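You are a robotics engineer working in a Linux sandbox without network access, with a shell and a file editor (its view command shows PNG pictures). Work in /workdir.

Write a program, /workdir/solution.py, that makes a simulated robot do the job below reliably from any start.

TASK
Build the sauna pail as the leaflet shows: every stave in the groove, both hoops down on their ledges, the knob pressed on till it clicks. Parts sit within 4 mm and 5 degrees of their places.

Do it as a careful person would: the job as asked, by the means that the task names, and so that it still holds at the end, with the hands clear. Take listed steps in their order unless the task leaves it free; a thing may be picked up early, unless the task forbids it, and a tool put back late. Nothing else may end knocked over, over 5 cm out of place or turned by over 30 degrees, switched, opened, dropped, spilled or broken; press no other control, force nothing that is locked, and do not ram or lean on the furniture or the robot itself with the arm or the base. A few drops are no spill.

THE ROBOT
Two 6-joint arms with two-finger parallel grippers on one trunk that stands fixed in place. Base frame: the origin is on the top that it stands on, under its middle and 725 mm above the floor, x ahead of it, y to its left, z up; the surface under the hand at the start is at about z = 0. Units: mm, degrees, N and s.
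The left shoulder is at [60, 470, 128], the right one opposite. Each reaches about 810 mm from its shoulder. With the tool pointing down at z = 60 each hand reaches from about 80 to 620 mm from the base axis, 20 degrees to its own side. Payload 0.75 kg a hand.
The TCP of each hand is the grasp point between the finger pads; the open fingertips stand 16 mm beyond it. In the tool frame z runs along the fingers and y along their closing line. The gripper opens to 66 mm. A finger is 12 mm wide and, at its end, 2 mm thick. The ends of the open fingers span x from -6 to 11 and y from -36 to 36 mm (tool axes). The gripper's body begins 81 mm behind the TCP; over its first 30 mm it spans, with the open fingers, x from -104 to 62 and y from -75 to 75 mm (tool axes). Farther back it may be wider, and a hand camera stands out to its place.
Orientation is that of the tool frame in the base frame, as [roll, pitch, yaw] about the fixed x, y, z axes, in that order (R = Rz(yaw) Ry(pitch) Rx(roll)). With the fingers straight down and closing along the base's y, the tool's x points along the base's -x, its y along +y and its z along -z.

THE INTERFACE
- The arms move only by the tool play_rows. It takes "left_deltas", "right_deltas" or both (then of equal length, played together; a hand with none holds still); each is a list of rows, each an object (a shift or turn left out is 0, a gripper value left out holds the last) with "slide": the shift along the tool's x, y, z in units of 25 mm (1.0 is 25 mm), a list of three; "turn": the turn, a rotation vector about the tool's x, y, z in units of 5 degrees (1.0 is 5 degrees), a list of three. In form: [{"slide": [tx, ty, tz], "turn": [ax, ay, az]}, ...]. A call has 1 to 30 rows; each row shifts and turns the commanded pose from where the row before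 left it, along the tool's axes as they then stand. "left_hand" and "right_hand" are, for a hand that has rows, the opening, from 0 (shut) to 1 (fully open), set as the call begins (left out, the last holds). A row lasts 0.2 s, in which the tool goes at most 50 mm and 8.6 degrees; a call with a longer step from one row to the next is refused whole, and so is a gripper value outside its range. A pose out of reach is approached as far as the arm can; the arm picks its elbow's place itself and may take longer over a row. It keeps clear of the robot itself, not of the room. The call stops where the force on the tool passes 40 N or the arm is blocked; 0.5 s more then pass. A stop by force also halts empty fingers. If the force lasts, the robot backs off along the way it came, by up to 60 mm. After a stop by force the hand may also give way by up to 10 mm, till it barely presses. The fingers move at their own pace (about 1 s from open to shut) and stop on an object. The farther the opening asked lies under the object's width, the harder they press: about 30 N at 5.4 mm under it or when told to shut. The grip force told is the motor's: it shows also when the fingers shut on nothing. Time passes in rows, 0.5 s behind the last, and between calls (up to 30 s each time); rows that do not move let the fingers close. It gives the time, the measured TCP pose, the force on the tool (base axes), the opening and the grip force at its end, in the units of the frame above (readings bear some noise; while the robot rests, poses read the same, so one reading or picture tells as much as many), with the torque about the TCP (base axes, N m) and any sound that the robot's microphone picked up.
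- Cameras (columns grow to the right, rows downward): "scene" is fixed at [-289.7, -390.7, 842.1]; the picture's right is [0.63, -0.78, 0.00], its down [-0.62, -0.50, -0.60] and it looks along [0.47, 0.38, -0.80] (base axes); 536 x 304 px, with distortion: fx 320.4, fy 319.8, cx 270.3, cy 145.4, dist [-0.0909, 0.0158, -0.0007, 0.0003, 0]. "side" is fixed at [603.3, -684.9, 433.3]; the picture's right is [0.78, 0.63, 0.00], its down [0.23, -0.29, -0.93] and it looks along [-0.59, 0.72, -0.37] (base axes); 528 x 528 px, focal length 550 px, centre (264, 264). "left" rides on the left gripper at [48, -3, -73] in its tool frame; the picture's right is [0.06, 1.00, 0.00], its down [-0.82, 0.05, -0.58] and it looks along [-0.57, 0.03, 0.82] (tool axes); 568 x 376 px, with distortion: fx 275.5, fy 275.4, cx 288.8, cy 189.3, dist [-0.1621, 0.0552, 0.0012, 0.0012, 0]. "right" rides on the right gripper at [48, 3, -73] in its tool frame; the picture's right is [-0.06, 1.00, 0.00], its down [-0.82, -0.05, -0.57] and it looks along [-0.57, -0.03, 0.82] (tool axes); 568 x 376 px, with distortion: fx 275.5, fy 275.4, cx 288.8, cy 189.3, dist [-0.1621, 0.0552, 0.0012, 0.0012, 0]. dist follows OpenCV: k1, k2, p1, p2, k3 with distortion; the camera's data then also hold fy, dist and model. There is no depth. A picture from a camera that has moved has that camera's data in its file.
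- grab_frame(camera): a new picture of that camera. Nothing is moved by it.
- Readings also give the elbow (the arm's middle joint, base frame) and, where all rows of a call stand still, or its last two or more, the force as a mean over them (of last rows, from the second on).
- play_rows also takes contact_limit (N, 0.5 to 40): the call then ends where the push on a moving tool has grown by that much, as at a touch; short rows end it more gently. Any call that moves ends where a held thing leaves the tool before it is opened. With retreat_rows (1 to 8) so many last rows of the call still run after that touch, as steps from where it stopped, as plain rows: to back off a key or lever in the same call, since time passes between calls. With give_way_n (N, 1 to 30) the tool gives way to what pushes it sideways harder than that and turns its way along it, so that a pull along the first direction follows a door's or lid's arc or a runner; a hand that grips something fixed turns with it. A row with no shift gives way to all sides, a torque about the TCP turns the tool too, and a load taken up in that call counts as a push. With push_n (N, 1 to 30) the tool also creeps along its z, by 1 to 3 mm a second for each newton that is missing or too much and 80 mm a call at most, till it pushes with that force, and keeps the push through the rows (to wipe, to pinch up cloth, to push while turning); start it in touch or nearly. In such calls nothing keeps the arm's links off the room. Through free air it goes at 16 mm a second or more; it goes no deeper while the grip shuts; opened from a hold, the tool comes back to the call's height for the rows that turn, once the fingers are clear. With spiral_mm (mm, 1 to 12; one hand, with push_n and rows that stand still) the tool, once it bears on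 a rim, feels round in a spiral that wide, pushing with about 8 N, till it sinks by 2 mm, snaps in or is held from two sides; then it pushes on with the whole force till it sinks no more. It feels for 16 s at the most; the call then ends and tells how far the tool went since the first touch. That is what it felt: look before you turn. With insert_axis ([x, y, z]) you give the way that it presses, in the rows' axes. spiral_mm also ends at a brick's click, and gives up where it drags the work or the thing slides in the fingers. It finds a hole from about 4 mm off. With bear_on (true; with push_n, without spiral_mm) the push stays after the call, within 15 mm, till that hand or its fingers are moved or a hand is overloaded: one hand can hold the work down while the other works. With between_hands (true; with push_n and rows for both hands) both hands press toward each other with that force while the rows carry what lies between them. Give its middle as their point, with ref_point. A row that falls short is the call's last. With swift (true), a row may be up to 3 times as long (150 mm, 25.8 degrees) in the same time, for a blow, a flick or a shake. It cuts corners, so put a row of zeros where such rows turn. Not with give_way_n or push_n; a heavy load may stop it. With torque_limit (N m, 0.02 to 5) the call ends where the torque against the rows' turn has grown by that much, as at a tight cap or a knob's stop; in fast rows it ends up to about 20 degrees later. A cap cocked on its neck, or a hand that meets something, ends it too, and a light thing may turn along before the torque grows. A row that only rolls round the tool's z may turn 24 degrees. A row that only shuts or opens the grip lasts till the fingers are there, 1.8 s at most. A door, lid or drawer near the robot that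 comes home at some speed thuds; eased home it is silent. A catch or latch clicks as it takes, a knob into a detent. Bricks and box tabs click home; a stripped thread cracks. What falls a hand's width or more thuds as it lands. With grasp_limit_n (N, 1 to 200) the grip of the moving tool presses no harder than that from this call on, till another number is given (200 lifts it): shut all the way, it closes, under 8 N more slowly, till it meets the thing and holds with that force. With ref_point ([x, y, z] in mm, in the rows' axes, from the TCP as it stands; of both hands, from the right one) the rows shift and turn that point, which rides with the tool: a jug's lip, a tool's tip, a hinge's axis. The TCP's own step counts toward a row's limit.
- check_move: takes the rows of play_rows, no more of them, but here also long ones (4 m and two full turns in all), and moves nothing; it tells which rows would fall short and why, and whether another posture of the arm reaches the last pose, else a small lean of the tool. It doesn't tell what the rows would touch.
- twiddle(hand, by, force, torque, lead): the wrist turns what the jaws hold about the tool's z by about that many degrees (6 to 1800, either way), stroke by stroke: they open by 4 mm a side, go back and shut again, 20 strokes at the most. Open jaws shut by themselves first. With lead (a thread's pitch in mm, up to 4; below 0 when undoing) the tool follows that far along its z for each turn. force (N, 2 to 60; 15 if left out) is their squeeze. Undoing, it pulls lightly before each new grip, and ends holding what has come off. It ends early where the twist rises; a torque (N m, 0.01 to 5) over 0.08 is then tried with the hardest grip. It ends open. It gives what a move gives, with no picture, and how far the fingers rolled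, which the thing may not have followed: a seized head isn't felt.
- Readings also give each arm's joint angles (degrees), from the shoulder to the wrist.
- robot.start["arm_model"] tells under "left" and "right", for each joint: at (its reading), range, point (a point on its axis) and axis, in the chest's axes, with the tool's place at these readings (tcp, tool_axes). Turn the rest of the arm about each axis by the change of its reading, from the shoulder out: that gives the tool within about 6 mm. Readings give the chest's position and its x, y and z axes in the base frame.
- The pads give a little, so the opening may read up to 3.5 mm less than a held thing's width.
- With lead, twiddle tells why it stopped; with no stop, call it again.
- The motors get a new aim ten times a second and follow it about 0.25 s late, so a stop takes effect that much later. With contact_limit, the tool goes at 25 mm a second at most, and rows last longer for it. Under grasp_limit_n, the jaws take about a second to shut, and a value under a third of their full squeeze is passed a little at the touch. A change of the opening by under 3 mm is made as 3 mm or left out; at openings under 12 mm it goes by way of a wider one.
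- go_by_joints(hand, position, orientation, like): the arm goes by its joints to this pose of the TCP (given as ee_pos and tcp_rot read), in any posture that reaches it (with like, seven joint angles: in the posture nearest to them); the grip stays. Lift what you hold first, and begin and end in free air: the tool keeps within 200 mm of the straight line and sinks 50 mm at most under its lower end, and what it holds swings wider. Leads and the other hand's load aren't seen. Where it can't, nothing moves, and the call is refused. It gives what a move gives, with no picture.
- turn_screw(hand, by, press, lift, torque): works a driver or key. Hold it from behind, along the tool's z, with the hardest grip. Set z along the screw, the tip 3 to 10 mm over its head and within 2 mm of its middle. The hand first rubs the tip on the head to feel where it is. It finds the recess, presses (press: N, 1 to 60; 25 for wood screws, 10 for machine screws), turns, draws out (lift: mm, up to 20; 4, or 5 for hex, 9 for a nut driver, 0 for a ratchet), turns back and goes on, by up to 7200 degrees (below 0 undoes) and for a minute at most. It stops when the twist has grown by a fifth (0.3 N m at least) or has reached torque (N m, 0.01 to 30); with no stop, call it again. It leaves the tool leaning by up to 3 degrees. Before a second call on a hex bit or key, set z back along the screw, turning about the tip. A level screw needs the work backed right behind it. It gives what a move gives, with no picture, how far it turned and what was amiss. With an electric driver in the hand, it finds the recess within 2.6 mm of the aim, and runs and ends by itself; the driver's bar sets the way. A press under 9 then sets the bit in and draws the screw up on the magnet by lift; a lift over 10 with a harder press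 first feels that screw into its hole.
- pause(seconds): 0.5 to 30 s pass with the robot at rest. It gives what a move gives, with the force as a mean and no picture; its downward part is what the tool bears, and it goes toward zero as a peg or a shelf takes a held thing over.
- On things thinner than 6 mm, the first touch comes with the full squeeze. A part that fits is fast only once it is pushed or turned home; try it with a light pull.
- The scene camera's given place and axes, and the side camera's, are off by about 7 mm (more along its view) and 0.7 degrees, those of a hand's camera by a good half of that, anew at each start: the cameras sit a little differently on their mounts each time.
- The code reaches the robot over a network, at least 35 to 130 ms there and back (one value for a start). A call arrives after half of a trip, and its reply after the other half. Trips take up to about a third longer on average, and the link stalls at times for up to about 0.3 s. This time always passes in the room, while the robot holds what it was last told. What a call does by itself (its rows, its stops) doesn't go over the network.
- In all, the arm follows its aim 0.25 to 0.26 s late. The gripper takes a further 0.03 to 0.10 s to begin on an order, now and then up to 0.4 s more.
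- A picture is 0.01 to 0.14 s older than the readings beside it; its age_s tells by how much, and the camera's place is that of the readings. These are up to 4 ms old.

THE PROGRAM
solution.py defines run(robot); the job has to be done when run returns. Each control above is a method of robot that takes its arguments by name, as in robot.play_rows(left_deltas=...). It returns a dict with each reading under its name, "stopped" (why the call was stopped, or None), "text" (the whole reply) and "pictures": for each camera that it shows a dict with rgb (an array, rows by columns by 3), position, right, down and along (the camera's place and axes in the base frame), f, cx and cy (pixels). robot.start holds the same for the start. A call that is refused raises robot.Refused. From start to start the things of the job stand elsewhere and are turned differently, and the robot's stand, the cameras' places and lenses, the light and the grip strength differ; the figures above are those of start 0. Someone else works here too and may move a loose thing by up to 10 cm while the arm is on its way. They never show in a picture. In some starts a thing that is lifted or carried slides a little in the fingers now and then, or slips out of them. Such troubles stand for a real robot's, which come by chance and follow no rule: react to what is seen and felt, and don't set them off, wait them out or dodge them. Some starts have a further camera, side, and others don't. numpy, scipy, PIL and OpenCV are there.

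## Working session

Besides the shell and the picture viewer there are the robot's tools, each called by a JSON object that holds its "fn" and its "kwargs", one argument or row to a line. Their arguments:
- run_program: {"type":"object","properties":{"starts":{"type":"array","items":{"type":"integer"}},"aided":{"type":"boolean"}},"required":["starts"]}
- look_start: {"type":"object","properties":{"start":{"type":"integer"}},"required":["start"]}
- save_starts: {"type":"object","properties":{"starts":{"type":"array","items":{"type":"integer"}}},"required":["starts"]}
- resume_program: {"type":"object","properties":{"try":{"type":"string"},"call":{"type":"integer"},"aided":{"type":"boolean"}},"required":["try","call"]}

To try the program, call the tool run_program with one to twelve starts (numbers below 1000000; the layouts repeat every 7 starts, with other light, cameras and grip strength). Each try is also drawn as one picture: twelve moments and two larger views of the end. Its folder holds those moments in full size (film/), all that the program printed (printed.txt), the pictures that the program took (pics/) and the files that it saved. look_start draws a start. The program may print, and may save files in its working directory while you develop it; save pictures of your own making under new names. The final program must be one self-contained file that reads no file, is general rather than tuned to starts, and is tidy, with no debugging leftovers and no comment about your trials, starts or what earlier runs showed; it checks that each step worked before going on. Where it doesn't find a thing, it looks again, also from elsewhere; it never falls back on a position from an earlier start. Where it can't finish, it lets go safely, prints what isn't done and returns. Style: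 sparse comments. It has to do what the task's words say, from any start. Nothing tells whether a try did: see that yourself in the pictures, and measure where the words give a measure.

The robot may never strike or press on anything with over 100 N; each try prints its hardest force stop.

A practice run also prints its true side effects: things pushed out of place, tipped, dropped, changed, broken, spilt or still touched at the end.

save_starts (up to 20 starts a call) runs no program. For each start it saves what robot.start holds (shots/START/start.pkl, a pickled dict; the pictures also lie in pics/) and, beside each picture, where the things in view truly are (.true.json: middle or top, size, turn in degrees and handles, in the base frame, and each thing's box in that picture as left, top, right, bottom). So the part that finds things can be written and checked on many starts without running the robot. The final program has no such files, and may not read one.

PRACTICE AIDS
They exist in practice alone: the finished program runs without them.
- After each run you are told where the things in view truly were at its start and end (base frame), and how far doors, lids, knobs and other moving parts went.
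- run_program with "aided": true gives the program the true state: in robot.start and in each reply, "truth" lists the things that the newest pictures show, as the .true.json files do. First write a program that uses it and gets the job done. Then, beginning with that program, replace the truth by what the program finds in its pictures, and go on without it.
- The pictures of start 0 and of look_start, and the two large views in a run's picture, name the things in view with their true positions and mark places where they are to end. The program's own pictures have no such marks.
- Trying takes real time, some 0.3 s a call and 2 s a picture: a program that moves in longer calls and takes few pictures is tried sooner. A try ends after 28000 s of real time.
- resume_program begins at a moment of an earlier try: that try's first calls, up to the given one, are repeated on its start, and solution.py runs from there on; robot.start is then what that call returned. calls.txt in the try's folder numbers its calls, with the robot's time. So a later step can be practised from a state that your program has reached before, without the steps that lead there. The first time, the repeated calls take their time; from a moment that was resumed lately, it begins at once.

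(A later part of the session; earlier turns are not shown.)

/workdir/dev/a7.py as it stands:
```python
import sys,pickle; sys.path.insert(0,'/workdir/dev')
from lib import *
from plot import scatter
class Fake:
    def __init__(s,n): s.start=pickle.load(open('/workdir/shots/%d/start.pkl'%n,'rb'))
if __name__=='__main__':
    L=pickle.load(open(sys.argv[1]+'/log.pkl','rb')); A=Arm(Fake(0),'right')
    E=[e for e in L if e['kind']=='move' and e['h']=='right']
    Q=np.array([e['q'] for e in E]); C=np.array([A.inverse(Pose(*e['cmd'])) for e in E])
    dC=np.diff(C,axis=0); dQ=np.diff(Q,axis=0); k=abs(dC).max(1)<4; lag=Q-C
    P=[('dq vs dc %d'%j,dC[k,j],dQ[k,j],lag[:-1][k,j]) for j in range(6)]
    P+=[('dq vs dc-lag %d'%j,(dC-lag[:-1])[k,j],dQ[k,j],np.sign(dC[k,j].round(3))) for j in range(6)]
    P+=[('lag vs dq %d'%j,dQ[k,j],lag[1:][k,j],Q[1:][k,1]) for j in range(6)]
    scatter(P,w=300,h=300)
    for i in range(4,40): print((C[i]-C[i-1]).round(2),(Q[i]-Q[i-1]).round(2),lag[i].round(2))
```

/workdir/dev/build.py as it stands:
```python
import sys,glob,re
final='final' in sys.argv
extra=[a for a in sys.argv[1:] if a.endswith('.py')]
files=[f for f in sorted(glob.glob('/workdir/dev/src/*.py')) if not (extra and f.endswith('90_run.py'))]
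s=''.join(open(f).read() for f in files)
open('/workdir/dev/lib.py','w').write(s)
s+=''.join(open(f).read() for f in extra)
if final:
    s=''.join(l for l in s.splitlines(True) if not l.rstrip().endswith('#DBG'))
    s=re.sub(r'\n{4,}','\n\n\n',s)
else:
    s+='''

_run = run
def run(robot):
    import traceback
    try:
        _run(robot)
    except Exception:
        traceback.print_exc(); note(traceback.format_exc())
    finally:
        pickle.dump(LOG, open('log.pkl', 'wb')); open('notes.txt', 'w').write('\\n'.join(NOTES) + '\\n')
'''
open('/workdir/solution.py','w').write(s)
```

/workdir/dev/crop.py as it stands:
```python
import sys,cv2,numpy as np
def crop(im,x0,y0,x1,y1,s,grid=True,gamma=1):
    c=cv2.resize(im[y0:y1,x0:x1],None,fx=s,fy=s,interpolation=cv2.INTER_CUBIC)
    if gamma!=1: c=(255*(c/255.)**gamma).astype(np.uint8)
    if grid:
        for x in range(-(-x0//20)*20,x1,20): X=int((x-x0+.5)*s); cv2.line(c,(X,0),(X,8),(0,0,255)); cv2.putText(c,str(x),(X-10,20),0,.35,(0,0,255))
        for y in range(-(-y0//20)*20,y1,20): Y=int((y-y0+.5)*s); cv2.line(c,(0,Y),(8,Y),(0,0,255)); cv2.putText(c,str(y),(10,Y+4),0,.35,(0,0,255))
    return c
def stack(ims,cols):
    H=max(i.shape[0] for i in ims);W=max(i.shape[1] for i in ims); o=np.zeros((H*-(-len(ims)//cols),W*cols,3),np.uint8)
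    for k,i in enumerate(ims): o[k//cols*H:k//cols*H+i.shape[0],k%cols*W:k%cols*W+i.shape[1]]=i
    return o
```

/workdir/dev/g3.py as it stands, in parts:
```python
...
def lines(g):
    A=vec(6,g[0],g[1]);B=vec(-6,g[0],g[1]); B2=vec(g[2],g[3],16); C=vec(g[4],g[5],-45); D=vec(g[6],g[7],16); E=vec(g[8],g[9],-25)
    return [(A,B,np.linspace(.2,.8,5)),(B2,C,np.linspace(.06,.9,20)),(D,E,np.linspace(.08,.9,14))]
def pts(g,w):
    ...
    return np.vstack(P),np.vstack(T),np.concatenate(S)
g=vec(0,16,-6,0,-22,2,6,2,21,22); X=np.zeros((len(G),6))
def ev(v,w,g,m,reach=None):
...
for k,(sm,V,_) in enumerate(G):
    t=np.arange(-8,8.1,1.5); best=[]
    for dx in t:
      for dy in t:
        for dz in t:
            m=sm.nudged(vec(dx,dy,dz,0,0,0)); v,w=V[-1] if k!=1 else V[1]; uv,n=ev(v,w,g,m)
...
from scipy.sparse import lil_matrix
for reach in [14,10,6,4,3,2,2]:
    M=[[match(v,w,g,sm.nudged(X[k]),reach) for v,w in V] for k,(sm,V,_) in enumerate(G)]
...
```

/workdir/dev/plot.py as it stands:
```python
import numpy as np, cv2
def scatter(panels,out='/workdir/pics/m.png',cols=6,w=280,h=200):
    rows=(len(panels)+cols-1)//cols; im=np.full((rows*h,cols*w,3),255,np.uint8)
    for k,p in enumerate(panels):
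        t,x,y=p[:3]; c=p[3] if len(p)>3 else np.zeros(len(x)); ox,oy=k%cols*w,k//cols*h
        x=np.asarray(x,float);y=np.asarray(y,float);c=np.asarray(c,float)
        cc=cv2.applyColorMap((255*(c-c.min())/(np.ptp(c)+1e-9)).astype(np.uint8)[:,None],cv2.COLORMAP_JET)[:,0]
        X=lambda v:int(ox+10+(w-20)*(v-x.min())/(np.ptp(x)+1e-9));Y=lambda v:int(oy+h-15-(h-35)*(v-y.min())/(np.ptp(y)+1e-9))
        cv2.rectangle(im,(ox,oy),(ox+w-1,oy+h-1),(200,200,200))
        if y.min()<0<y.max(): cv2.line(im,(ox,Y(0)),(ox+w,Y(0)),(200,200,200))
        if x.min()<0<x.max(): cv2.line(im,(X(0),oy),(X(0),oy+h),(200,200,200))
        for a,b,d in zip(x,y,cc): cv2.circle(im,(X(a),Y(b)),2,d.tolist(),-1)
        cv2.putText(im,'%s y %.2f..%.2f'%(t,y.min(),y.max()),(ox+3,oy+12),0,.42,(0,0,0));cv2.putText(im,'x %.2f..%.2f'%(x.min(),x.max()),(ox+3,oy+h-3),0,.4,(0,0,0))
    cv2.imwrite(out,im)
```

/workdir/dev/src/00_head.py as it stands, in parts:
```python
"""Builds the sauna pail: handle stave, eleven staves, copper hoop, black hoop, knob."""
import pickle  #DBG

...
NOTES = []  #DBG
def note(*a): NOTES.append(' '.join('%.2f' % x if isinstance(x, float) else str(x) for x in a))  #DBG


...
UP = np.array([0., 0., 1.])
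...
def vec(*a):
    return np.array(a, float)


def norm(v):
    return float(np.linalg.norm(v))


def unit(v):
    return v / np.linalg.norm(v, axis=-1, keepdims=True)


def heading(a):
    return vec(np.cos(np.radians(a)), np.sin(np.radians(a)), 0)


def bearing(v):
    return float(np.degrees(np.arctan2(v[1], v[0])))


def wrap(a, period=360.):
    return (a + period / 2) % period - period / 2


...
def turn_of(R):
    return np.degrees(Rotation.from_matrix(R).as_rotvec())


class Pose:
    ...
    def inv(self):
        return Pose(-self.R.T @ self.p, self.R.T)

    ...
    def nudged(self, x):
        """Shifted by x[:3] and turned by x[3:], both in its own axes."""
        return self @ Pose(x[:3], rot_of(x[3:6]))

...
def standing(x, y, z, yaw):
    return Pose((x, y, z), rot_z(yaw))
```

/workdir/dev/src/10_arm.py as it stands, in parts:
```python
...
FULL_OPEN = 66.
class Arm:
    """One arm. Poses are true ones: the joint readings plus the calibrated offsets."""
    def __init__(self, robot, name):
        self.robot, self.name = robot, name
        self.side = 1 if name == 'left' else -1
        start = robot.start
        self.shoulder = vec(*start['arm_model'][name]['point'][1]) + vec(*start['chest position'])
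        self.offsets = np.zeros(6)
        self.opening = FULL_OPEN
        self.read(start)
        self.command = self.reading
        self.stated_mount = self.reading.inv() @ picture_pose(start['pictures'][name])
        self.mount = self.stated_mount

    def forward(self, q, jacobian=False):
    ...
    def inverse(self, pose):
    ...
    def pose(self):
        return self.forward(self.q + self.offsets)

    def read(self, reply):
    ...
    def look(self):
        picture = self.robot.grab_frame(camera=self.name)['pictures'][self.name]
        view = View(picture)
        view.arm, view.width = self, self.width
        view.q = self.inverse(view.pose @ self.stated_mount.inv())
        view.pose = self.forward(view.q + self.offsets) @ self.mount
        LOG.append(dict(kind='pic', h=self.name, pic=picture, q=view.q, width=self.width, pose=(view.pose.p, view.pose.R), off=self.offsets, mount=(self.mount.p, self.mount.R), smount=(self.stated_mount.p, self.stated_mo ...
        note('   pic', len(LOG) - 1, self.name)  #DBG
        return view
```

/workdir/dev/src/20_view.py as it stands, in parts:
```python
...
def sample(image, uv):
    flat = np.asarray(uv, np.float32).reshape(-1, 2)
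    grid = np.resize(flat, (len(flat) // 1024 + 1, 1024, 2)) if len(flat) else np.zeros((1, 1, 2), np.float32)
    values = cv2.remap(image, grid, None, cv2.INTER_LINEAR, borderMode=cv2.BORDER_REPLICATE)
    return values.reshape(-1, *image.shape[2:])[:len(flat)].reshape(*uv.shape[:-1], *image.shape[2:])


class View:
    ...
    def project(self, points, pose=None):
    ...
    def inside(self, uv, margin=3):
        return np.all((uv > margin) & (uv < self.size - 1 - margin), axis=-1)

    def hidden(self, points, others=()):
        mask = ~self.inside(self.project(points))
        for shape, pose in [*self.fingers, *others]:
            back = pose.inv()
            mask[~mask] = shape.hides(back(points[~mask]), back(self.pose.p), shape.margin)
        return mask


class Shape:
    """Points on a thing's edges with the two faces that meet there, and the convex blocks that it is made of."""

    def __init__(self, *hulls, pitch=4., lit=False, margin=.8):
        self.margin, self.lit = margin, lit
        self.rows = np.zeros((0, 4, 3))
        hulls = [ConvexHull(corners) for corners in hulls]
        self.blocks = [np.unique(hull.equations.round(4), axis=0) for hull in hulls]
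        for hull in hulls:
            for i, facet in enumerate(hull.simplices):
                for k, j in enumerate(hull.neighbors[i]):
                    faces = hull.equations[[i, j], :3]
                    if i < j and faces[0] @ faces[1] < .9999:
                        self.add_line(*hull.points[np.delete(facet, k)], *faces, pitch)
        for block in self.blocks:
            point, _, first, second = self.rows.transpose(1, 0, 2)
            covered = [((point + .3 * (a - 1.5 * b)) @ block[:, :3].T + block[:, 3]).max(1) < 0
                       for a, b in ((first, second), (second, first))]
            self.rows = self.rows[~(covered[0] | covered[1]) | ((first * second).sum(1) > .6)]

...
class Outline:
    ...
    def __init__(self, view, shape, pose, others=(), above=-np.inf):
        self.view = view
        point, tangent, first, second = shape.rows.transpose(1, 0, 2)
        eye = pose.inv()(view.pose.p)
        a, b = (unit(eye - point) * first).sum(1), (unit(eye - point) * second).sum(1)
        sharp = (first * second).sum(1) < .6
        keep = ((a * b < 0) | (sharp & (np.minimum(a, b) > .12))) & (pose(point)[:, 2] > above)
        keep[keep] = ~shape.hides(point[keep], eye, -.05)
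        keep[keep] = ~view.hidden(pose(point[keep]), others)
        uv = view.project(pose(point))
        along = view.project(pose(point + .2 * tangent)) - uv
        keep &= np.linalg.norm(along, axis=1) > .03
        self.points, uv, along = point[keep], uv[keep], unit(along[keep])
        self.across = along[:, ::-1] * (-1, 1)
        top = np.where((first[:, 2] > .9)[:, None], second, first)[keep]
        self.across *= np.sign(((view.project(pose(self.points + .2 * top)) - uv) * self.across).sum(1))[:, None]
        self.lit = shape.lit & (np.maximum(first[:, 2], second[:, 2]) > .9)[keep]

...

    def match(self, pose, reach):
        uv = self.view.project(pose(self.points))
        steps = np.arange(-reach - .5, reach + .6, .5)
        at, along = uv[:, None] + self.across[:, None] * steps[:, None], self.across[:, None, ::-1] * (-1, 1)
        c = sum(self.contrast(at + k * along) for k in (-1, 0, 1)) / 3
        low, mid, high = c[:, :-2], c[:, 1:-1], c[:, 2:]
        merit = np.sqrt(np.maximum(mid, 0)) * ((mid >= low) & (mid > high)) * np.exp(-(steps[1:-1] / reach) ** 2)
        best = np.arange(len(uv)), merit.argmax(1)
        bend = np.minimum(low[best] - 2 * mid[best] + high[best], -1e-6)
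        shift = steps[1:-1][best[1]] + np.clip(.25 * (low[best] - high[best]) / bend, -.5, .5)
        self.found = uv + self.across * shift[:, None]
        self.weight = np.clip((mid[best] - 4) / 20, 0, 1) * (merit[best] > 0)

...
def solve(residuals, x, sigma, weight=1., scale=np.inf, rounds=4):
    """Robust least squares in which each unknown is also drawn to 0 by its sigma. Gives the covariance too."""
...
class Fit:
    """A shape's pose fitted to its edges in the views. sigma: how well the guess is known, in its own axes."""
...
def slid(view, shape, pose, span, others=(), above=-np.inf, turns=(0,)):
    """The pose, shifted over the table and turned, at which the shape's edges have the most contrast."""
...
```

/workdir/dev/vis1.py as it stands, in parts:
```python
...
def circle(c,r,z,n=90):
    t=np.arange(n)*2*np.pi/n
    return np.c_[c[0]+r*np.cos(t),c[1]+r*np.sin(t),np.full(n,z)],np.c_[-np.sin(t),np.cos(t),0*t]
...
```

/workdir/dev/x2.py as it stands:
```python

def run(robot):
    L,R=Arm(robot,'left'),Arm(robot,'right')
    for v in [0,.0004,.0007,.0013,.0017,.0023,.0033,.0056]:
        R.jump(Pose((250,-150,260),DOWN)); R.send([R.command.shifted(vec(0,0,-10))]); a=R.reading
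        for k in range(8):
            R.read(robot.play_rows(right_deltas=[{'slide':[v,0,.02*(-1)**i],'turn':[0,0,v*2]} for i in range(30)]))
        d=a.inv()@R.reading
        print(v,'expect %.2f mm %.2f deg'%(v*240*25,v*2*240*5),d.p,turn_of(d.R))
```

View /workdir/pics/m.png

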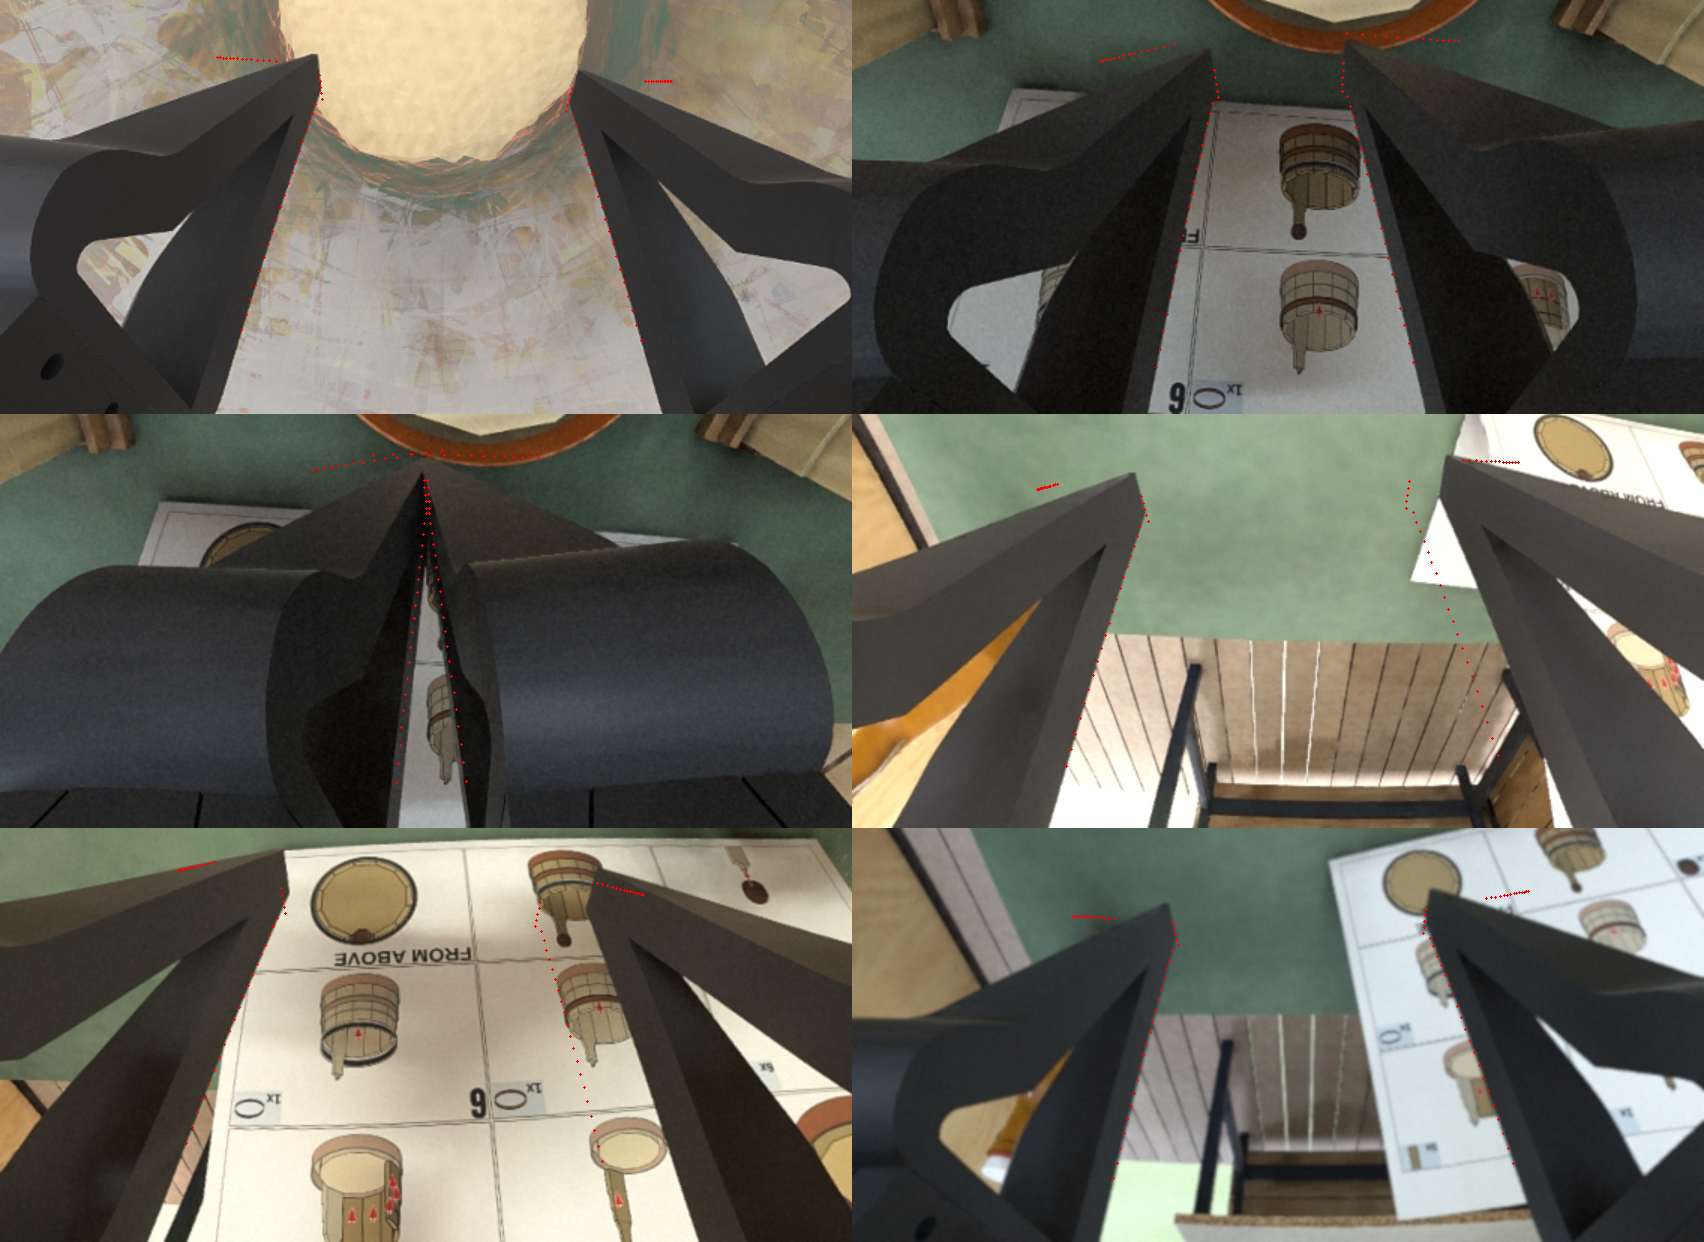

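```bash
cd /workdir; python3 - <<'E'
import sys,pickle; sys.path.insert(0,'/workdir/dev')
from a7 import *
from scipy.optimize import least_squares
L=pickle.load(open('runs/008_start0/log.pkl','rb')); v=View(L[272]['pic']); sm=Pose(*L[272]['smount']); m=sm.nudged(vec(-4.6,1,6,0,0,0))
for name,obs in dict(near=[(66,-1,187,136),(66,1,381,125),(50,-1,210,135),(50,1,358,127),(30,-1,238,133),(30,1,329,128),(0,1,282,132)],far=[(66,-1,192,159),(66,1,378.5,151),(50,-1,214,158),(50,1,356,153),(30,-1,242,158),(30,1,328,155)],
  knuckle=[(30,-1,50,207),(30,1,505,186),(0,-1,133,203),(0,1,412,190)],inner=[(66,-1,43,216),(66,1,520,194),(50,-1,85,215),(50,1,475,196),(30,-1,133,213),(30,1,417,199),(0,-1,240,209)]).items():
    o=np.array(obs,float)
    f=lambda p:(v.project((p+np.c_[0*o[:,0],o[:,0]/2,0*o[:,0]])*np.c_[o[:,0]*0+1,o[:,1],o[:,0]*0+1],m)-o[:,2:]).ravel()
    s=least_squares(f,[5,0,10.]); print(name,s.x,s.fun.std())
E
```

```text
near [ 8.46 -1.3  17.22] 11.03485502529454
far [-25.31  12.97  63.12] 10.481614185881488
knuckle [  7.78  36.06 -18.46] 22.880212523712245
inner [  9.37  17.02 -24.04] 20.068679627920964
```

```bash
cd /workdir; python3 - <<'E'
import sys,pickle; sys.path.insert(0,'/workdir/dev')
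from a7 import *
from scipy.optimize import least_squares
L=pickle.load(open('runs/008_start0/log.pkl','rb')); v=View(L[272]['pic']); sm=Pose(*L[272]['smount'])
O=dict(near=[(66,-1,187,136),(66,1,381,125),(50,-1,210,135),(50,1,358,127),(30,-1,238,133),(30,1,329,128),(0,1,282,132)],far=[(66,-1,192,159),(66,1,378.5,151),(50,-1,214,158),(50,1,356,153),(30,-1,242,158),(30,1,328,155)],
  knuckle=[(30,-1,50,207),(30,1,505,186),(0,-1,133,203),(0,1,412,190)],inner=[(66,-1,43,216),(66,1,520,194),(50,-1,85,215),(50,1,475,196),(30,-1,133,213),(30,1,417,199),(0,-1,240,209)])
def f(x):
    m=sm.nudged(x[:6]); r=[]
    for k,obs in enumerate(O.values()):
        o=np.array(obs,float); p=x[6+3*k:9+3*k]
        r.append((v.project((p+np.c_[0*o[:,0],o[:,0]/2,0*o[:,0]])*np.c_[o[:,0]*0+1,o[:,1],o[:,0]*0+1],m)-o[:,2:]).ravel())
    return np.r_[np.concatenate(r),x[:3]/5,x[3:6]/.4,(x[6:9]-[6,0,16])*[3,0,3]]
s=least_squares(f,np.r_[np.zeros(6),[5,0,10.]*4]); print(s.x.reshape(-1,3),s.fun.round(1))
E
```

```text
[[  2.09   3.59   4.95]
 [ -0.03   0.5   -0.01]
 [  6.03   0.16  15.99]
 [ -3.1    0.19  15.26]
 [ 19.87  19.95 -39.8 ]
 [ 17.81   5.45 -39.43]] [-0.3  0.7 -0.5  1.2 -1.  -0.  -0.7 -0.  -0.3 -0.  -1.3  0.1  0.9 -1.7  0.3  1.7 -0.4  0.2 -0.3  1.3 -0.2 -1.  -0.8 -0.3 -0.5 -1.8  1.4 -0.2  3.3 -0.5  3.1  0.   0.9  0.2 -1.5 -0.   1.9  0.2 -1.7
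 -0.6  0.   0.7  6.  -0.7 -4.5  1.1 -5.6 -0.4  0.4  0.7  1.  -0.1  1.3 -0.   0.1  0.  -0. ]
```

```bash
cd /workdir; python3 - <<'E'
s=open('dev/g3.py').read()
s=s.replace("E=vec(g[8],g[9],-25)","E=vec(g[8],g[9],-38)").replace("g=vec(0,16,-6,0,-22,2,6,2,21,22)","g=vec(0,16,-3,0,-24,6,6,1.5,19.5,19.5)")
s=s.replace("for dz in t:","for dz in np.arange(-18,18.1,2):").replace("t=np.arange(-8,8.1,1.5)","t=np.arange(-8,8.1,1.6)").replace("[14,10,6,4,3,2,2]","[7,5,4,3,2,2]").replace("np.linspace(.08,.9,14)","np.linspace(.1,.85,14)")
s+="\npickle.dump((g,X,[x[2] for x in G]),open('/tmp/fing.pkl','wb'))\n"
open('dev/g3.py','w').write(s)
E
time python3 dev/g3.py
```

```text
7 [ -0.12  16.02  -0.32  -0.12 -21.74   5.68   9.46   2.63  20.84  24.12] 0.15412201863747277
5 [ -0.06  15.99  -0.44  -0.05 -21.86   5.74   9.28   3.35  20.54  25.03] 0.1590040145331988
4 [ -0.04  16.03  -0.32  -0.11 -21.95   5.8    9.24   3.35  20.51  25.01] 0.1570564252086995
3 [ -0.05  16.05  -0.44  -0.04 -22.     5.83   9.26   3.18  20.54  24.8 ] 0.155609560316883
2 [ -0.1   16.03  -0.5   -0.01 -22.13   5.9    9.21   3.38  20.48  25.07] 0.14899016816457789
2 [ -0.08  16.04  -0.42  -0.06 -22.21   5.94   9.25   3.19  20.5   25.  ] 0.1490721636833241
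[-0.01  0.   -0.11 -0.    0.05 -0.01] [2.39 2.67 5.22 0.17 0.18 0.21]
[[-3.54 -2.09 -7.98 -0.25  0.2  -0.09]
 [ 2.91  0.92  4.29  0.01 -0.2   0.01]
 [-0.4  -0.04 -9.36 -0.02  0.22  0.08]
 [-3.52  0.6  -4.27 -0.06 -0.39  0.12]]
[0.13, 0.15, 0.17, 0.14, 0.16, 0.14, 0.14, 0.13, 0.16, 0.13, 0.15, 0.13, 0.11, 0.17, 0.14, 0.15, 0.17, 0.17, 0.18, 0.18, 0.13, 0.14, 0.13, 0.16, 0.14, 0.15, 0.14, 0.16, 0.16, 0.14, 0.15, 0.14, 0.13, 0.17, 0.18, 0.14, 0.15, 0.16, 0.14, 0.18]
real	0m55.916s
user	0m55.307s
sys	0m0.596s
```

View /workdir/pics/m.png

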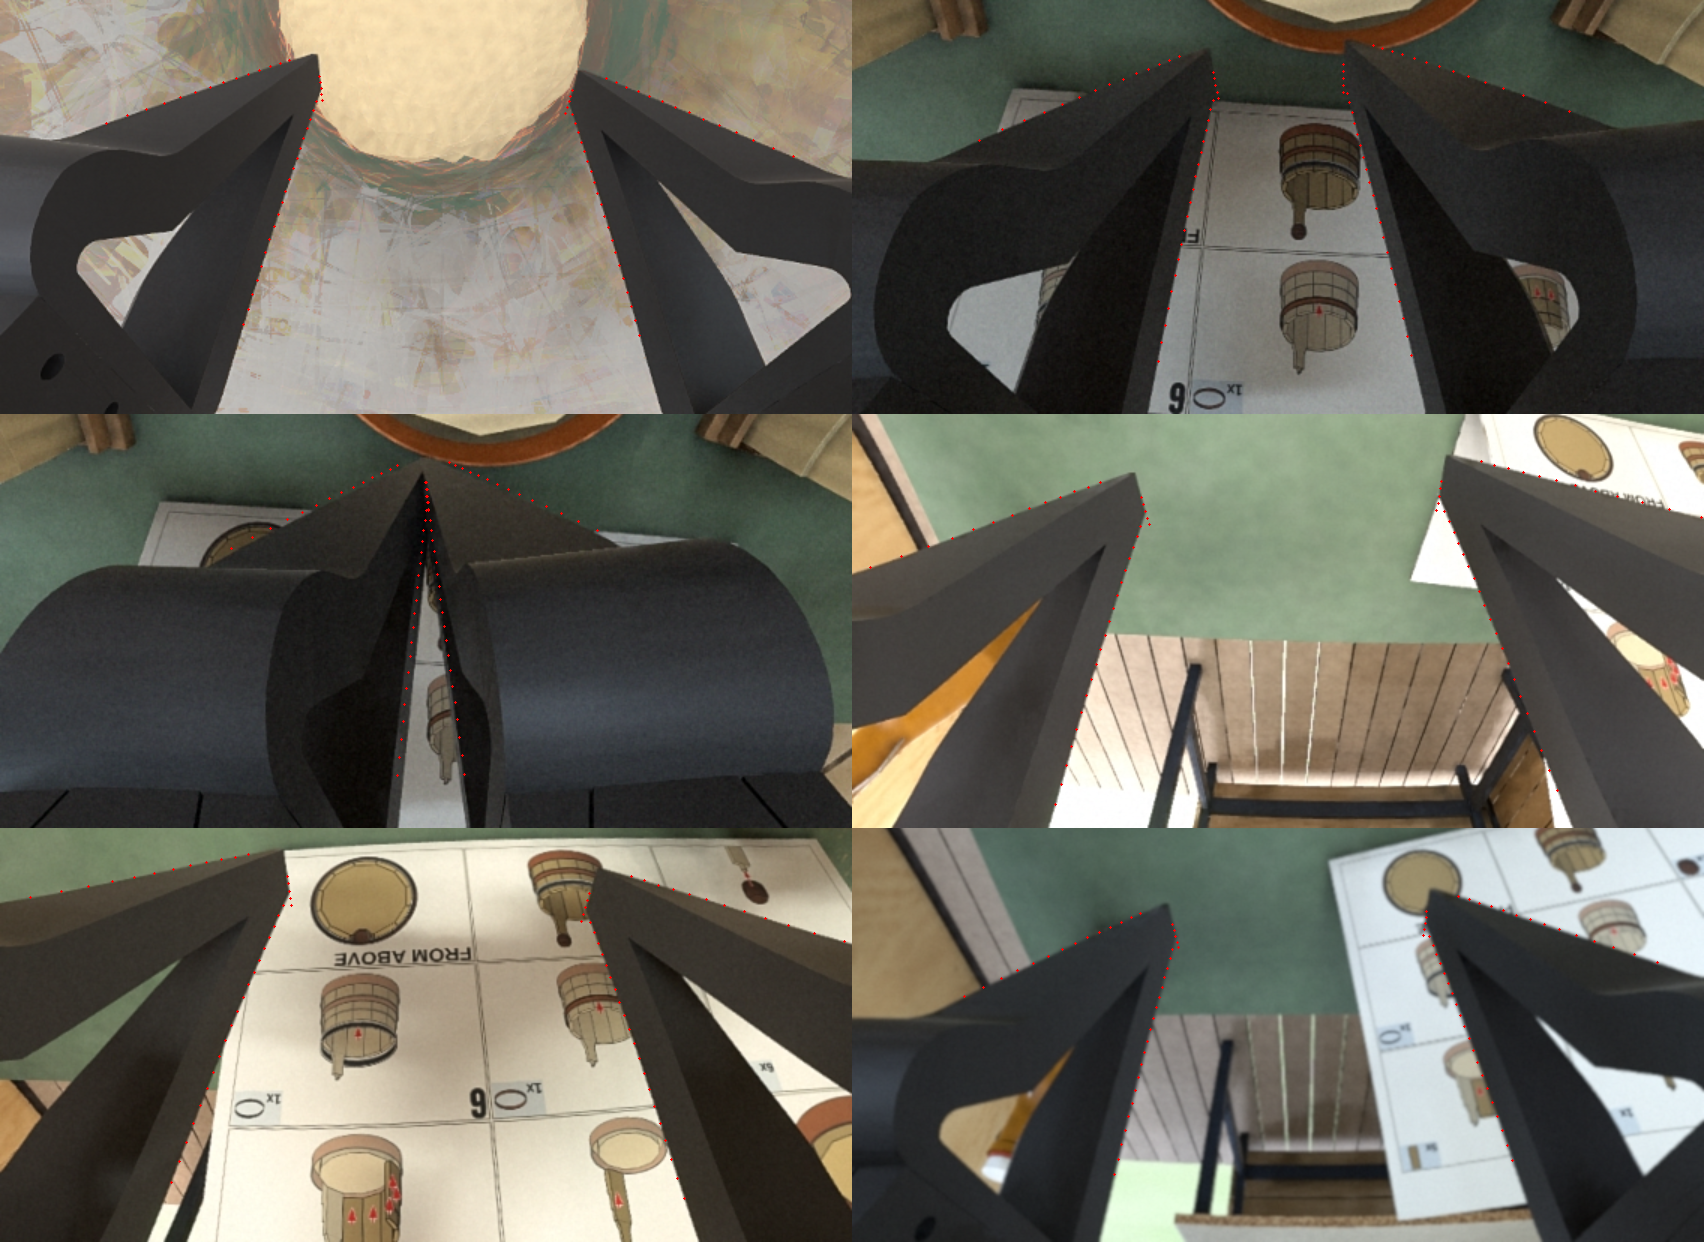

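```bash
cd /workdir; python3 - <<'E'
s=open('dev/src/20_view.py').read()
s=s.replace('''    def __init__(self, *hulls, pitch=4., lit=False, margin=.8):
        self.margin, self.lit = margin, lit
''','''    def __init__(self, *hulls, pitch=4., tone=None, margin=.8):
        self.margin, self.tone = margin, tone
''')
s=s.replace("sharp = (first * second).sum(1) < .6\n","sharp = ((first * second).sum(1) < .6) & (shape.tone != 'dark')\n")
old=s[s.index("        top = np.where((first[:, 2]"):s.index("    def match(self")]
new='''        top = (np.maximum(first[:, 2], second[:, 2]) > .99)[keep] & (shape.tone == 'lit')
        out = (first + second)[keep] - np.outer(top, UP)
        self.across *= np.sign(((view.project(pose(self.points + .2 * out)) - uv) * self.across).sum(1))[:, None]
        self.sign = top - 1. * (shape.tone == 'dark')

    def contrast(self, uv, half=1.):
        """Across each edge; where its brighter side is known, it counts only that way round."""
        shape = (-1,) + (1,) * (uv.ndim - 2)
        across, sign = self.across.reshape(*shape, 2), self.sign.reshape(shape)
        step = sample(self.view.smooth, uv - half * across) - sample(self.view.smooth, uv + half * across)
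        return np.where(sign, sign * step.sum(-1) / 3, np.linalg.norm(step, axis=-1) / 3 ** .5)

'''
s=s.replace(old,new)
open('dev/src/20_view.py','w').write(s)
s=open('dev/src/10_arm.py').read()
s=s.replace('''        view.arm, view.width = self, self.width
        view.q = self.inverse(view.pose @ self.stated_mount.inv())
        view.pose = self.forward(view.q + self.offsets) @ self.mount
''','''        self.q = view.q = self.inverse(view.pose @ self.stated_mount.inv())
        view.pose = self.pose @ self.mount
        view.fingers = [(FINGERS[s], self.pose @ Pose((0, s * self.width / 2, 0))) for s in (1, -1)]
''')
open('dev/src/10_arm.py','w').write(s)
E
cat > dev/src/30_shapes.py <<'E'


# ---------------------------------------------------------------- the parts and the fingers

RIM_Z, FLOOR_Z, DISC_APOTHEM, RING_OUTER = 32., 8., 74.7, 95.
STAVE_INNER, STAVE_HEIGHT, STAVE_HALF_ANGLE = 75., 128., 14.8
STAVE_STEPS = ((0, 58, 90.75), (58, 98, 87.9), (98, STAVE_HEIGHT, 85.))  # from, to, outer radius
RACK_Z = 12.


def prism(outline, low, high):
    return [(x, y, z) for x, y in outline for z in (low, high)]


def box(x, y, z):
    return [(a, b, c) for a in x for b in y for c in z]


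def stave_blocks():
    """In the stave's own frame: the foot's inner edge runs along y through the origin, and x points outward."""
    half = STAVE_INNER * np.tan(np.radians(STAVE_HALF_ANGLE))
    angles = np.linspace(-STAVE_HALF_ANGLE, STAVE_HALF_ANGLE, 7)
    return [prism([(0, half), (0, -half)] + [(r * heading(a))[:2] - (STAVE_INNER, 0) for a in angles], low, high)
            for low, high, r in STAVE_STEPS]


def finger_corners(side, gap=0.):
    corners = np.array([(-.4, 0, 16), (9.2, 0, 16), (-.4, 3.2, 16), (9.2, 3.2, 16),
                        (-22.2, 5.9, -45), (18.5, 5.5, -38), (-22.2, 25, -45), (20.5, 25, -38)])
    return (corners + (0, gap / 2, 0)) * (1, side, 1)


STAVE = Shape(*stave_blocks(), pitch=3., tone='lit')
DISC = Shape(prism([(DISC_APOTHEM / np.cos(np.radians(15)) * heading(15 + 30 * k))[:2] for k in range(12)],
                   FLOOR_Z - RIM_Z, 0), pitch=5., tone='lit')
DISC.rows = DISC.rows[DISC.rows[:, 0, 2] > -.1]
FINGERS = {s: Shape(finger_corners(s), box((-30, 24), (5 * s, 60 * s), (-70, -38)), margin=1.2) for s in (1, -1)}
OPEN_FINGERS = Shape(finger_corners(1, FULL_OPEN), finger_corners(-1, FULL_OPEN), pitch=2.5, tone='dark')
OPEN_FINGERS.rows = OPEN_FINGERS.rows[OPEN_FINGERS.rows[:, 0, 2] > -30]
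E
cat > dev/src/40_find.py <<'E'


# ---------------------------------------------------------------- finding things

class Plan:
    """A view redrawn from above, for things at one height."""

    def __init__(self, view, middle, span, z, grain):
        ticks = np.arange(-span, span + .01, grain)
        self.grain = grain
        self.points = np.stack([*np.meshgrid(middle[0] + ticks, middle[1] + ticks), np.full((len(ticks),) * 2, z)], -1)
        self.rgb = sample(view.smooth, view.project(self.points))
        self.seen = ~view.hidden(self.points.reshape(-1, 3)).reshape(self.rgb.shape[:2])
        self.seen &= unit(self.points - view.pose.p) @ view.pose.R[:, 2] > .5

    def kernel_points(self, span):
        ticks = np.arange(-(span // self.grain), span // self.grain + 1) * self.grain
        return np.stack(np.meshgrid(ticks, ticks), -1)

    def mean(self, values, kernel, needed=.5):
        """The mean of the values under the kernel at each place; nan where too little of it is in view."""
        kernel = np.float32(kernel / kernel.sum())
        seen, total = (cv2.filter2D(np.float32(a), -1, kernel, borderType=cv2.BORDER_CONSTANT)
                       for a in (self.seen, values * self.seen))
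        return np.where(seen > needed, total / np.maximum(seen, .01), np.nan)

    def best(self, score):
        score = np.nan_to_num(score, nan=-1e3)
        at = np.unravel_index(score.argmax(), score.shape)
        return self.points[at], score[at]


def log_colours(rgb):
    """Brightness, red over green and green over blue, which a change of exposure only shifts or leaves alone."""
    r, g, b = np.moveaxis(np.log(rgb + 8), -1, 0)
    return g, r - g, g - b


def spot_disc(view, middle, span):
    """Roughly where the bright disc within the copper ring is, and how well it stands out."""
    plan = Plan(view, middle, span + 100, RIM_Z, 2.5)
    light, red, _ = log_colours(plan.rgb)
    r = np.linalg.norm(plan.kernel_points(115), axis=-1)
    inner, groove, ring, table = r < 68, (r > 80) & (r < 92), (r > 84) & (r < 96), (r > 102) & (r < 114)
    score = (plan.mean(light, inner, .4) - plan.mean(light, groove, .4)
             + plan.mean(red, ring, .4) - plan.mean(red, table, .3))
    return plan.best(np.where(np.linalg.norm(plan.points[..., :2] - middle[:2], axis=-1) < span, score, np.nan))


def fit_disc(view, middle, span, sigma):
    place, score = spot_disc(view, middle, span)
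    if score > .5:
        guess = slid(view, DISC, Pose(place), 6, turns=range(-15, 15, 5))
        fit = Fit([view], DISC, guess, sigma, reaches=(9, 6, 4, 2, 1.5))
        if fit.share > .8 and fit.count > 50:
            return fit


def fit_mount(arm, views):
    """Where the hand's camera really sits, from the outline of the open fingers."""
    view = copy.copy(views[0])
    view.smooth = np.sort([v.smooth for v in views], axis=0)[-2:].mean(0)
    view.pose, view.fingers = arm.stated_mount, []
    fit = Fit([view], OPEN_FINGERS, Pose(), (5, 5, 5, .3, .3, .3), reaches=(45, 30, 20, 12, 6, 3, 2))
    note('mount', arm.name, fit.share, fit.count, fit.pose.p, turn_of(fit.pose.R))  #DBG
    return fit.pose.inv() @ arm.stated_mount if fit.share > .6 else None


def calibrate(sightings):
    """Joint offsets that bring all sightings (arm, joint readings, disc in the camera's frame) to one place."""
    arms = list(dict.fromkeys(arm for arm, _, _ in sightings))
    arm, q, disc = sightings[0]
    first = arm.forward(q + arm.offsets) @ arm.mount @ disc
    known = np.concatenate([[0, 0, 0]] + [np.r_[arm.offsets, np.zeros(6)] for arm in arms])

    def pail(x):
        return standing(first.p[0] + x[0], first.p[1] + x[1], RIM_Z, bearing(first.R[:, 0]) + x[2])

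    def misses(x):
        rows, back = [], pail(x).inv()
        for arm, q, disc in sightings:
            own = x[3 + 12 * arms.index(arm):][:12]
            miss = back @ arm.forward(q + own[:6]) @ arm.mount.nudged(own[6:]) @ disc
            rows.append(np.r_[miss.p / .5, miss.R[:2, 2] / np.radians(.3), wrap(bearing(miss.R[:, 0]), 30) / .2])
        return np.ravel(rows)

    sigma = [100] * 3 + ([2, 2, 2, 4, 4, 6] + [.7] * 3 + [.2] * 3) * len(arms)
    x, _ = solve(misses, known, sigma, rounds=3)
    x, spread = solve(misses, x, sigma, scale=3)
    note('calib', len(sightings), np.sqrt((misses(x).reshape(-1, 6) ** 2).mean(0)) * vec(.5, .5, .5, .3, .3, .2), pail(x).p, bearing(pail(x).R[:, 0]))  #DBG
    for i, arm in enumerate(arms): note('  ', arm.name, x[3 + 12 * i:][:12], '+-', np.sqrt(np.diag(spread))[3 + 12 * i:][:6])  #DBG
    return pail(x), {arm: x[3 + 12 * i:][:12] for i, arm in enumerate(arms)}, float(np.median(abs(misses(x))))
E
sed -i 's/^import pickle  #DBG/import copy\nimport pickle  #DBG/' dev/src/00_head.py
cat > dev/off.py <<'E'
import sys,pickle; sys.path.insert(0,'/workdir/dev')
from lib import *
import lib
from crop import stack
from plot import scatter
class Fake:
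    def __init__(s,n): s.start=pickle.load(open('/workdir/shots/%d/start.pkl'%n,'rb'))
    def grab_frame(s,camera): return {'pictures':{camera:s.next}}
def flush(): print('\n'.join(NOTES)); NOTES.clear()
def draw(view,fits=(),pts=(),s=2,box=None,gamma=1,text=None):
    im=cv2.resize(view.rgb,None,fx=s,fy=s,interpolation=cv2.INTER_CUBIC).clip(0,255); im=(255*(im/255)**gamma).astype(np.uint8)[...,::-1].copy()
    dot=lambda u,c:cv2.circle(im,tuple(((u+.5)*s-.5).round().astype(int).tolist()),1 if s>1.5 else 0,c,-1)
    for f in fits:
        for o in f.outlines:
            if o.view.rgb is not view.rgb: continue
            for u,m,w in zip(view.project(f.pose(o.points)),o.misses(f.pose),o.weight): dot(u,(255,0,0) if w<.15 else (0,255,0) if abs(m)<.8 else (0,0,255))
    for P in pts:
        for u in view.project(P):
            if view.inside(u,-1): dot(u,(255,0,255))
    if box is not None: im=im[int(box[1]*s):int(box[3]*s),int(box[0]*s):int(box[2]*s)].copy()
    if text: cv2.putText(im,text,(3,12),0,.45,(0,255,255))
    return im
def show(ims,cols): cv2.imwrite('/workdir/pics/m.png',stack(ims,cols))
def view_of(e):
    v=View(e['pic'])
    if 'pose' in e:
        v.pose=Pose(*e['pose']); v.tool=v.pose@Pose(*e['mount']).inv(); v.q=e['q']
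        v.fingers=[(FINGERS[s],v.tool@Pose((0,s*e['width']/2,0))) for s in (1,-1)]
    return v
E
cat > dev/t1.py <<'E'
from off import *
import time
ims=[]
for n in [0,2]:
    L=pickle.load(open('runs/004_start%d/log.pkl'%n,'rb')); rb=Fake(n); S=[]
    for h in ['left','right']:
        arm=Arm(rb,h); V=[]
        for e in L:
            if e['kind']=='pic' and e['h']==h: rb.next=e['pic']; V.append(arm.look())
        m=fit_mount(arm,V[::4]); m2=fit_mount(arm,V[1::4]); arm.mount=m; t=time.time(); own=[]
        for e in L:
            if e['kind']=='pic' and e['h']==h:
                rb.next=e['pic']; v=arm.look(); f=fit_disc(v,vec(190,-20,0),120,(30,30,20,6,6,15))
                if f is None: print('fail',spot_disc(v,vec(190,-20,0),120)); ims.append(draw(v,s=1)); continue
                own.append((arm,v.q,v.pose.inv()@f.pose))
        print('t',(time.time()-t)/len(V)); arm.offsets=calibrate(own)[1][arm][:6]; S+=own
    calibrate(S); calibrate(S[::4]); calibrate(S[1::4]); NOTES[:]=[x for x in NOTES if 'pic' not in x]; flush()
if ims: show(ims,3)
E
python3 dev/build.py dev/x2.py; python3 dev/t1.py
```

```text
t 0.0834840280669076
fail (array([207.5,  15. ,  32. ]), np.float32(1.4572761))
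fail (array([205. ,  12.5,  32. ]), np.float32(1.6344463))
fail (array([220. ,   2.5,  32. ]), np.float32(1.4709548))
fail (array([200. ,   7.5,  32. ]), np.float32(1.4204142))
t 0.0803354297365461
mount left 0.99 89 [-5.82  3.55  5.88] [0.12 0.22 0.17]
mount left 0.99 89 [-5.84  3.53  5.94] [0.08 0.23 0.14]
calib 28 [0.16 0.14 0.21 0.2  0.16 0.06] [178.43  12.66  32.  ] -16.35
   left [-0.    0.02 -0.4  -0.16  3.08 -6.37 -0.37  1.12  0.71 -0.14 -0.03  0.03] +- [1.97 0.1  0.13 0.05 0.09 0.3 ]
mount right 0.99 89 [ 3.3  -2.4  -2.68] [-0.07  0.01 -0.04]
mount right 0.99 89 [ 3.3  -2.42 -2.72] [-0.1   0.   -0.07]
calib 24 [0.76 0.34 0.64 1.   0.56 0.24] [170.94  17.26  32.  ] -15.87
   right [-0.07 -0.49  0.42  3.16  1.91  0.25 -0.6   0.21  0.47 -0.   -0.09 -0.02] +- [1.97 0.13 0.19 0.06 0.11 0.34]
calib 52 [0.56 0.28 0.46 0.7  0.41 0.17] [179.88  13.84  32.  ] -16.50
   left [-0.22  0.   -0.36 -0.18  3.14 -6.74 -0.21  1.16  0.61 -0.14 -0.01  0.03] +- [0.11 0.1  0.13 0.05 0.09 0.28]
   right [-1.2  -0.58  0.54  3.16  1.93 -0.26 -0.82  0.19  0.46 -0.01 -0.14 -0.04] +- [0.11 0.13 0.19 0.06 0.11 0.29]
calib 13 [0.14 0.16 0.34 0.2  0.13 0.04] [179.    14.85  32.  ] -16.65
   left [-0.26 -0.24  0.02 -0.05  2.96 -6.98 -0.02  1.    0.41 -0.21  0.01  0.02] +- [0.23 0.25 0.36 0.1  0.2  0.46]
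   right [-1.04 -0.48  0.42  3.15  1.94  0.07 -0.56  0.08  0.27 -0.04 -0.14 -0.06] +- [0.23 0.23 0.38 0.11 0.24 0.49]
calib 13 [0.32 0.24 0.46 0.16 0.11 0.3 ] [179.74  13.53  32.  ] -16.52
   left [-0.17  0.11 -0.49 -0.19  3.19 -6.69 -0.33  0.88  0.31 -0.2   0.01  0.05] +- [0.22 0.21 0.31 0.09 0.19 0.45]
   right [-1.14 -0.65  0.7   3.1   1.87 -0.18 -0.75  0.21  0.41  0.01 -0.08 -0.  ] +- [0.2  0.27 0.43 0.11 0.23 0.44]
fail (array([247.5, -27.5,  32. ]), np.float32(1.4005303))
fail (array([245., -40.,  32.]), np.float32(1.4248438))
fail (array([242.5, -22.5,  32. ]), np.float32(1.4871001))
fail (array([240., -20.,  32.]), np.float32(1.4097768))
fail (array([230. , -12.5,  32. ]), np.float32(1.2912905))
t 0.08694852249962944
fail (array([220., -45.,  32.]), np.float32(1.2714686))
fail (array([215. , -52.5,  32. ]), np.float32(1.6959941))
fail (array([175. ,  37.5,  32. ]), np.float32(0.31231046))
fail (array([222.5, -52.5,  32. ]), np.float32(1.7416865))
fail (array([222.5, -50. ,  32. ]), np.float32(1.5009931))
fail (array([215., -45.,  32.]), np.float32(1.5505347))
t 0.07972585303442818
mount left 0.98 88 [-5.36  0.35  7.7 ] [ 0.15 -0.05  0.05]
mount left 0.98 88 [-5.38  0.33  7.76] [ 0.13 -0.05  0.01]
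calib 23 [0.23 0.26 0.3  0.27 0.18 0.08] [211.78 -58.53  32.  ] -5.41
   left [-0.11 -0.16  0.    5.08 -1.69  1.19  0.36  1.2   0.73 -0.11 -0.07 -0.09] +- [1.96 0.15 0.24 0.06 0.13 0.36]
mount right 0.98 88 [-2.13  4.04  4.08] [-0.18 -0.01 -0.26]
mount right 0.98 88 [-2.15  4.02  4.17] [-0.16  0.   -0.28]
calib 22 [0.22 0.22 0.37 0.3  0.2  0.09] [221.58 -53.07  32.  ] -3.90
   right [ 0.04  0.13  0.14 -1.43 -0.05  2.87  0.43  1.47  1.31 -0.07 -0.02 -0.03] +- [1.98 0.11 0.15 0.06 0.09 0.26]
calib 45 [0.24 0.24 0.34 0.28 0.19 0.08] [224.34 -54.4   32.  ] -4.22
   left [-1.5  -0.2   0.08  5.09 -1.69  0.99  0.42  1.23  0.7  -0.11 -0.05 -0.08] +- [0.1  0.14 0.23 0.06 0.13 0.29]
   right [-0.35  0.09  0.19 -1.44 -0.05  2.8   0.4   1.48  1.33 -0.07 -0.02 -0.03] +- [0.12 0.11 0.14 0.06 0.09 0.25]
calib 12 [0.24 0.2  0.35 0.26 0.14 0.04] [225.66 -53.98  32.  ] -4.34
   left [-1.67 -0.21  0.12  5.11 -1.69  0.66  0.72  0.95  0.53 -0.13 -0.03 -0.09] +- [0.2  0.22 0.37 0.13 0.23 0.44]
   right [-0.58  0.43 -0.25 -1.32  0.13  2.62  0.04  1.2   0.68 -0.13  0.05  0.04] +- [0.21 0.21 0.3  0.12 0.18 0.38]
calib 11 [0.26 0.16 0.32 0.19 0.21 0.05] [222.52 -54.73  32.  ] -4.16
   left [-1.3  -0.23  0.17  5.1  -1.74  1.25  0.08  0.9   0.38 -0.2  -0.06 -0.05] +- [0.23 0.28 0.47 0.12 0.27 0.46]
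   right [-0.12  0.02  0.42 -1.5  -0.17  2.98  0.17  1.23  0.54 -0.16  0.01  0.  ] +- [0.26 0.25 0.37 0.14 0.23 0.44]
```

```bash
cd /workdir; python3 - <<'E'
s=open('dev/src/30_shapes.py').read()
s=s.replace("return (corners + (0, gap / 2, 0)) * (1, side, 1)","return (corners + (0, gap / 2, 0)) * (1, side, 1)")
s=s.replace('''[(-.4, 0, 16), (9.2, 0, 16), (-.4, 3.2, 16), (9.2, 3.2, 16),
                        (-22.2, 5.9, -45), (18.5, 5.5, -38), (-22.2, 25, -45), (20.5, 25, -38)]''','''[(-1.7, 0, 16), (7.9, 0, 16), (-1.7, 3.2, 16), (7.9, 3.2, 16),
                        (-23.5, 5.9, -45), (17.2, 5.5, -38), (-23.5, 25, -45), (19.2, 25, -38)]''')
open('dev/src/30_shapes.py','w').write(s)
E
python3 dev/build.py dev/x2.py; cat > dev/t2.py <<'E'
from off import *
ims=[]
for n in [0,2]:
    L=pickle.load(open('runs/004_start%d/log.pkl'%n,'rb')); rb=Fake(n); S=[]
    for h in ['left','right']:
        arm=Arm(rb,h)
        for e in L:
            if e['kind']=='pic' and e['h']==h:
                rb.next=e['pic']; v=arm.look(); f=fit_disc(v,vec(190,-20,0),120,(30,30,20,6,6,15))
                if f is None:
                    place,sc=spot_disc(v,vec(190,-20,0),120); guess=slid(v,DISC,Pose(place),6,turns=range(-15,15,5)); f=Fit([v],DISC,guess,(30,30,20,6,6,15),reaches=(9,6,4,2,1.5))
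                    ims.append(draw(v,[f],[guess(DISC.rows[:,0])],s=1.5,box=(120,0,450,260),text='%.2f %d'%(f.share,f.count)))
print(len(ims)); show(ims[:9],3)
E
python3 dev/t2.py
```

```text
30
```

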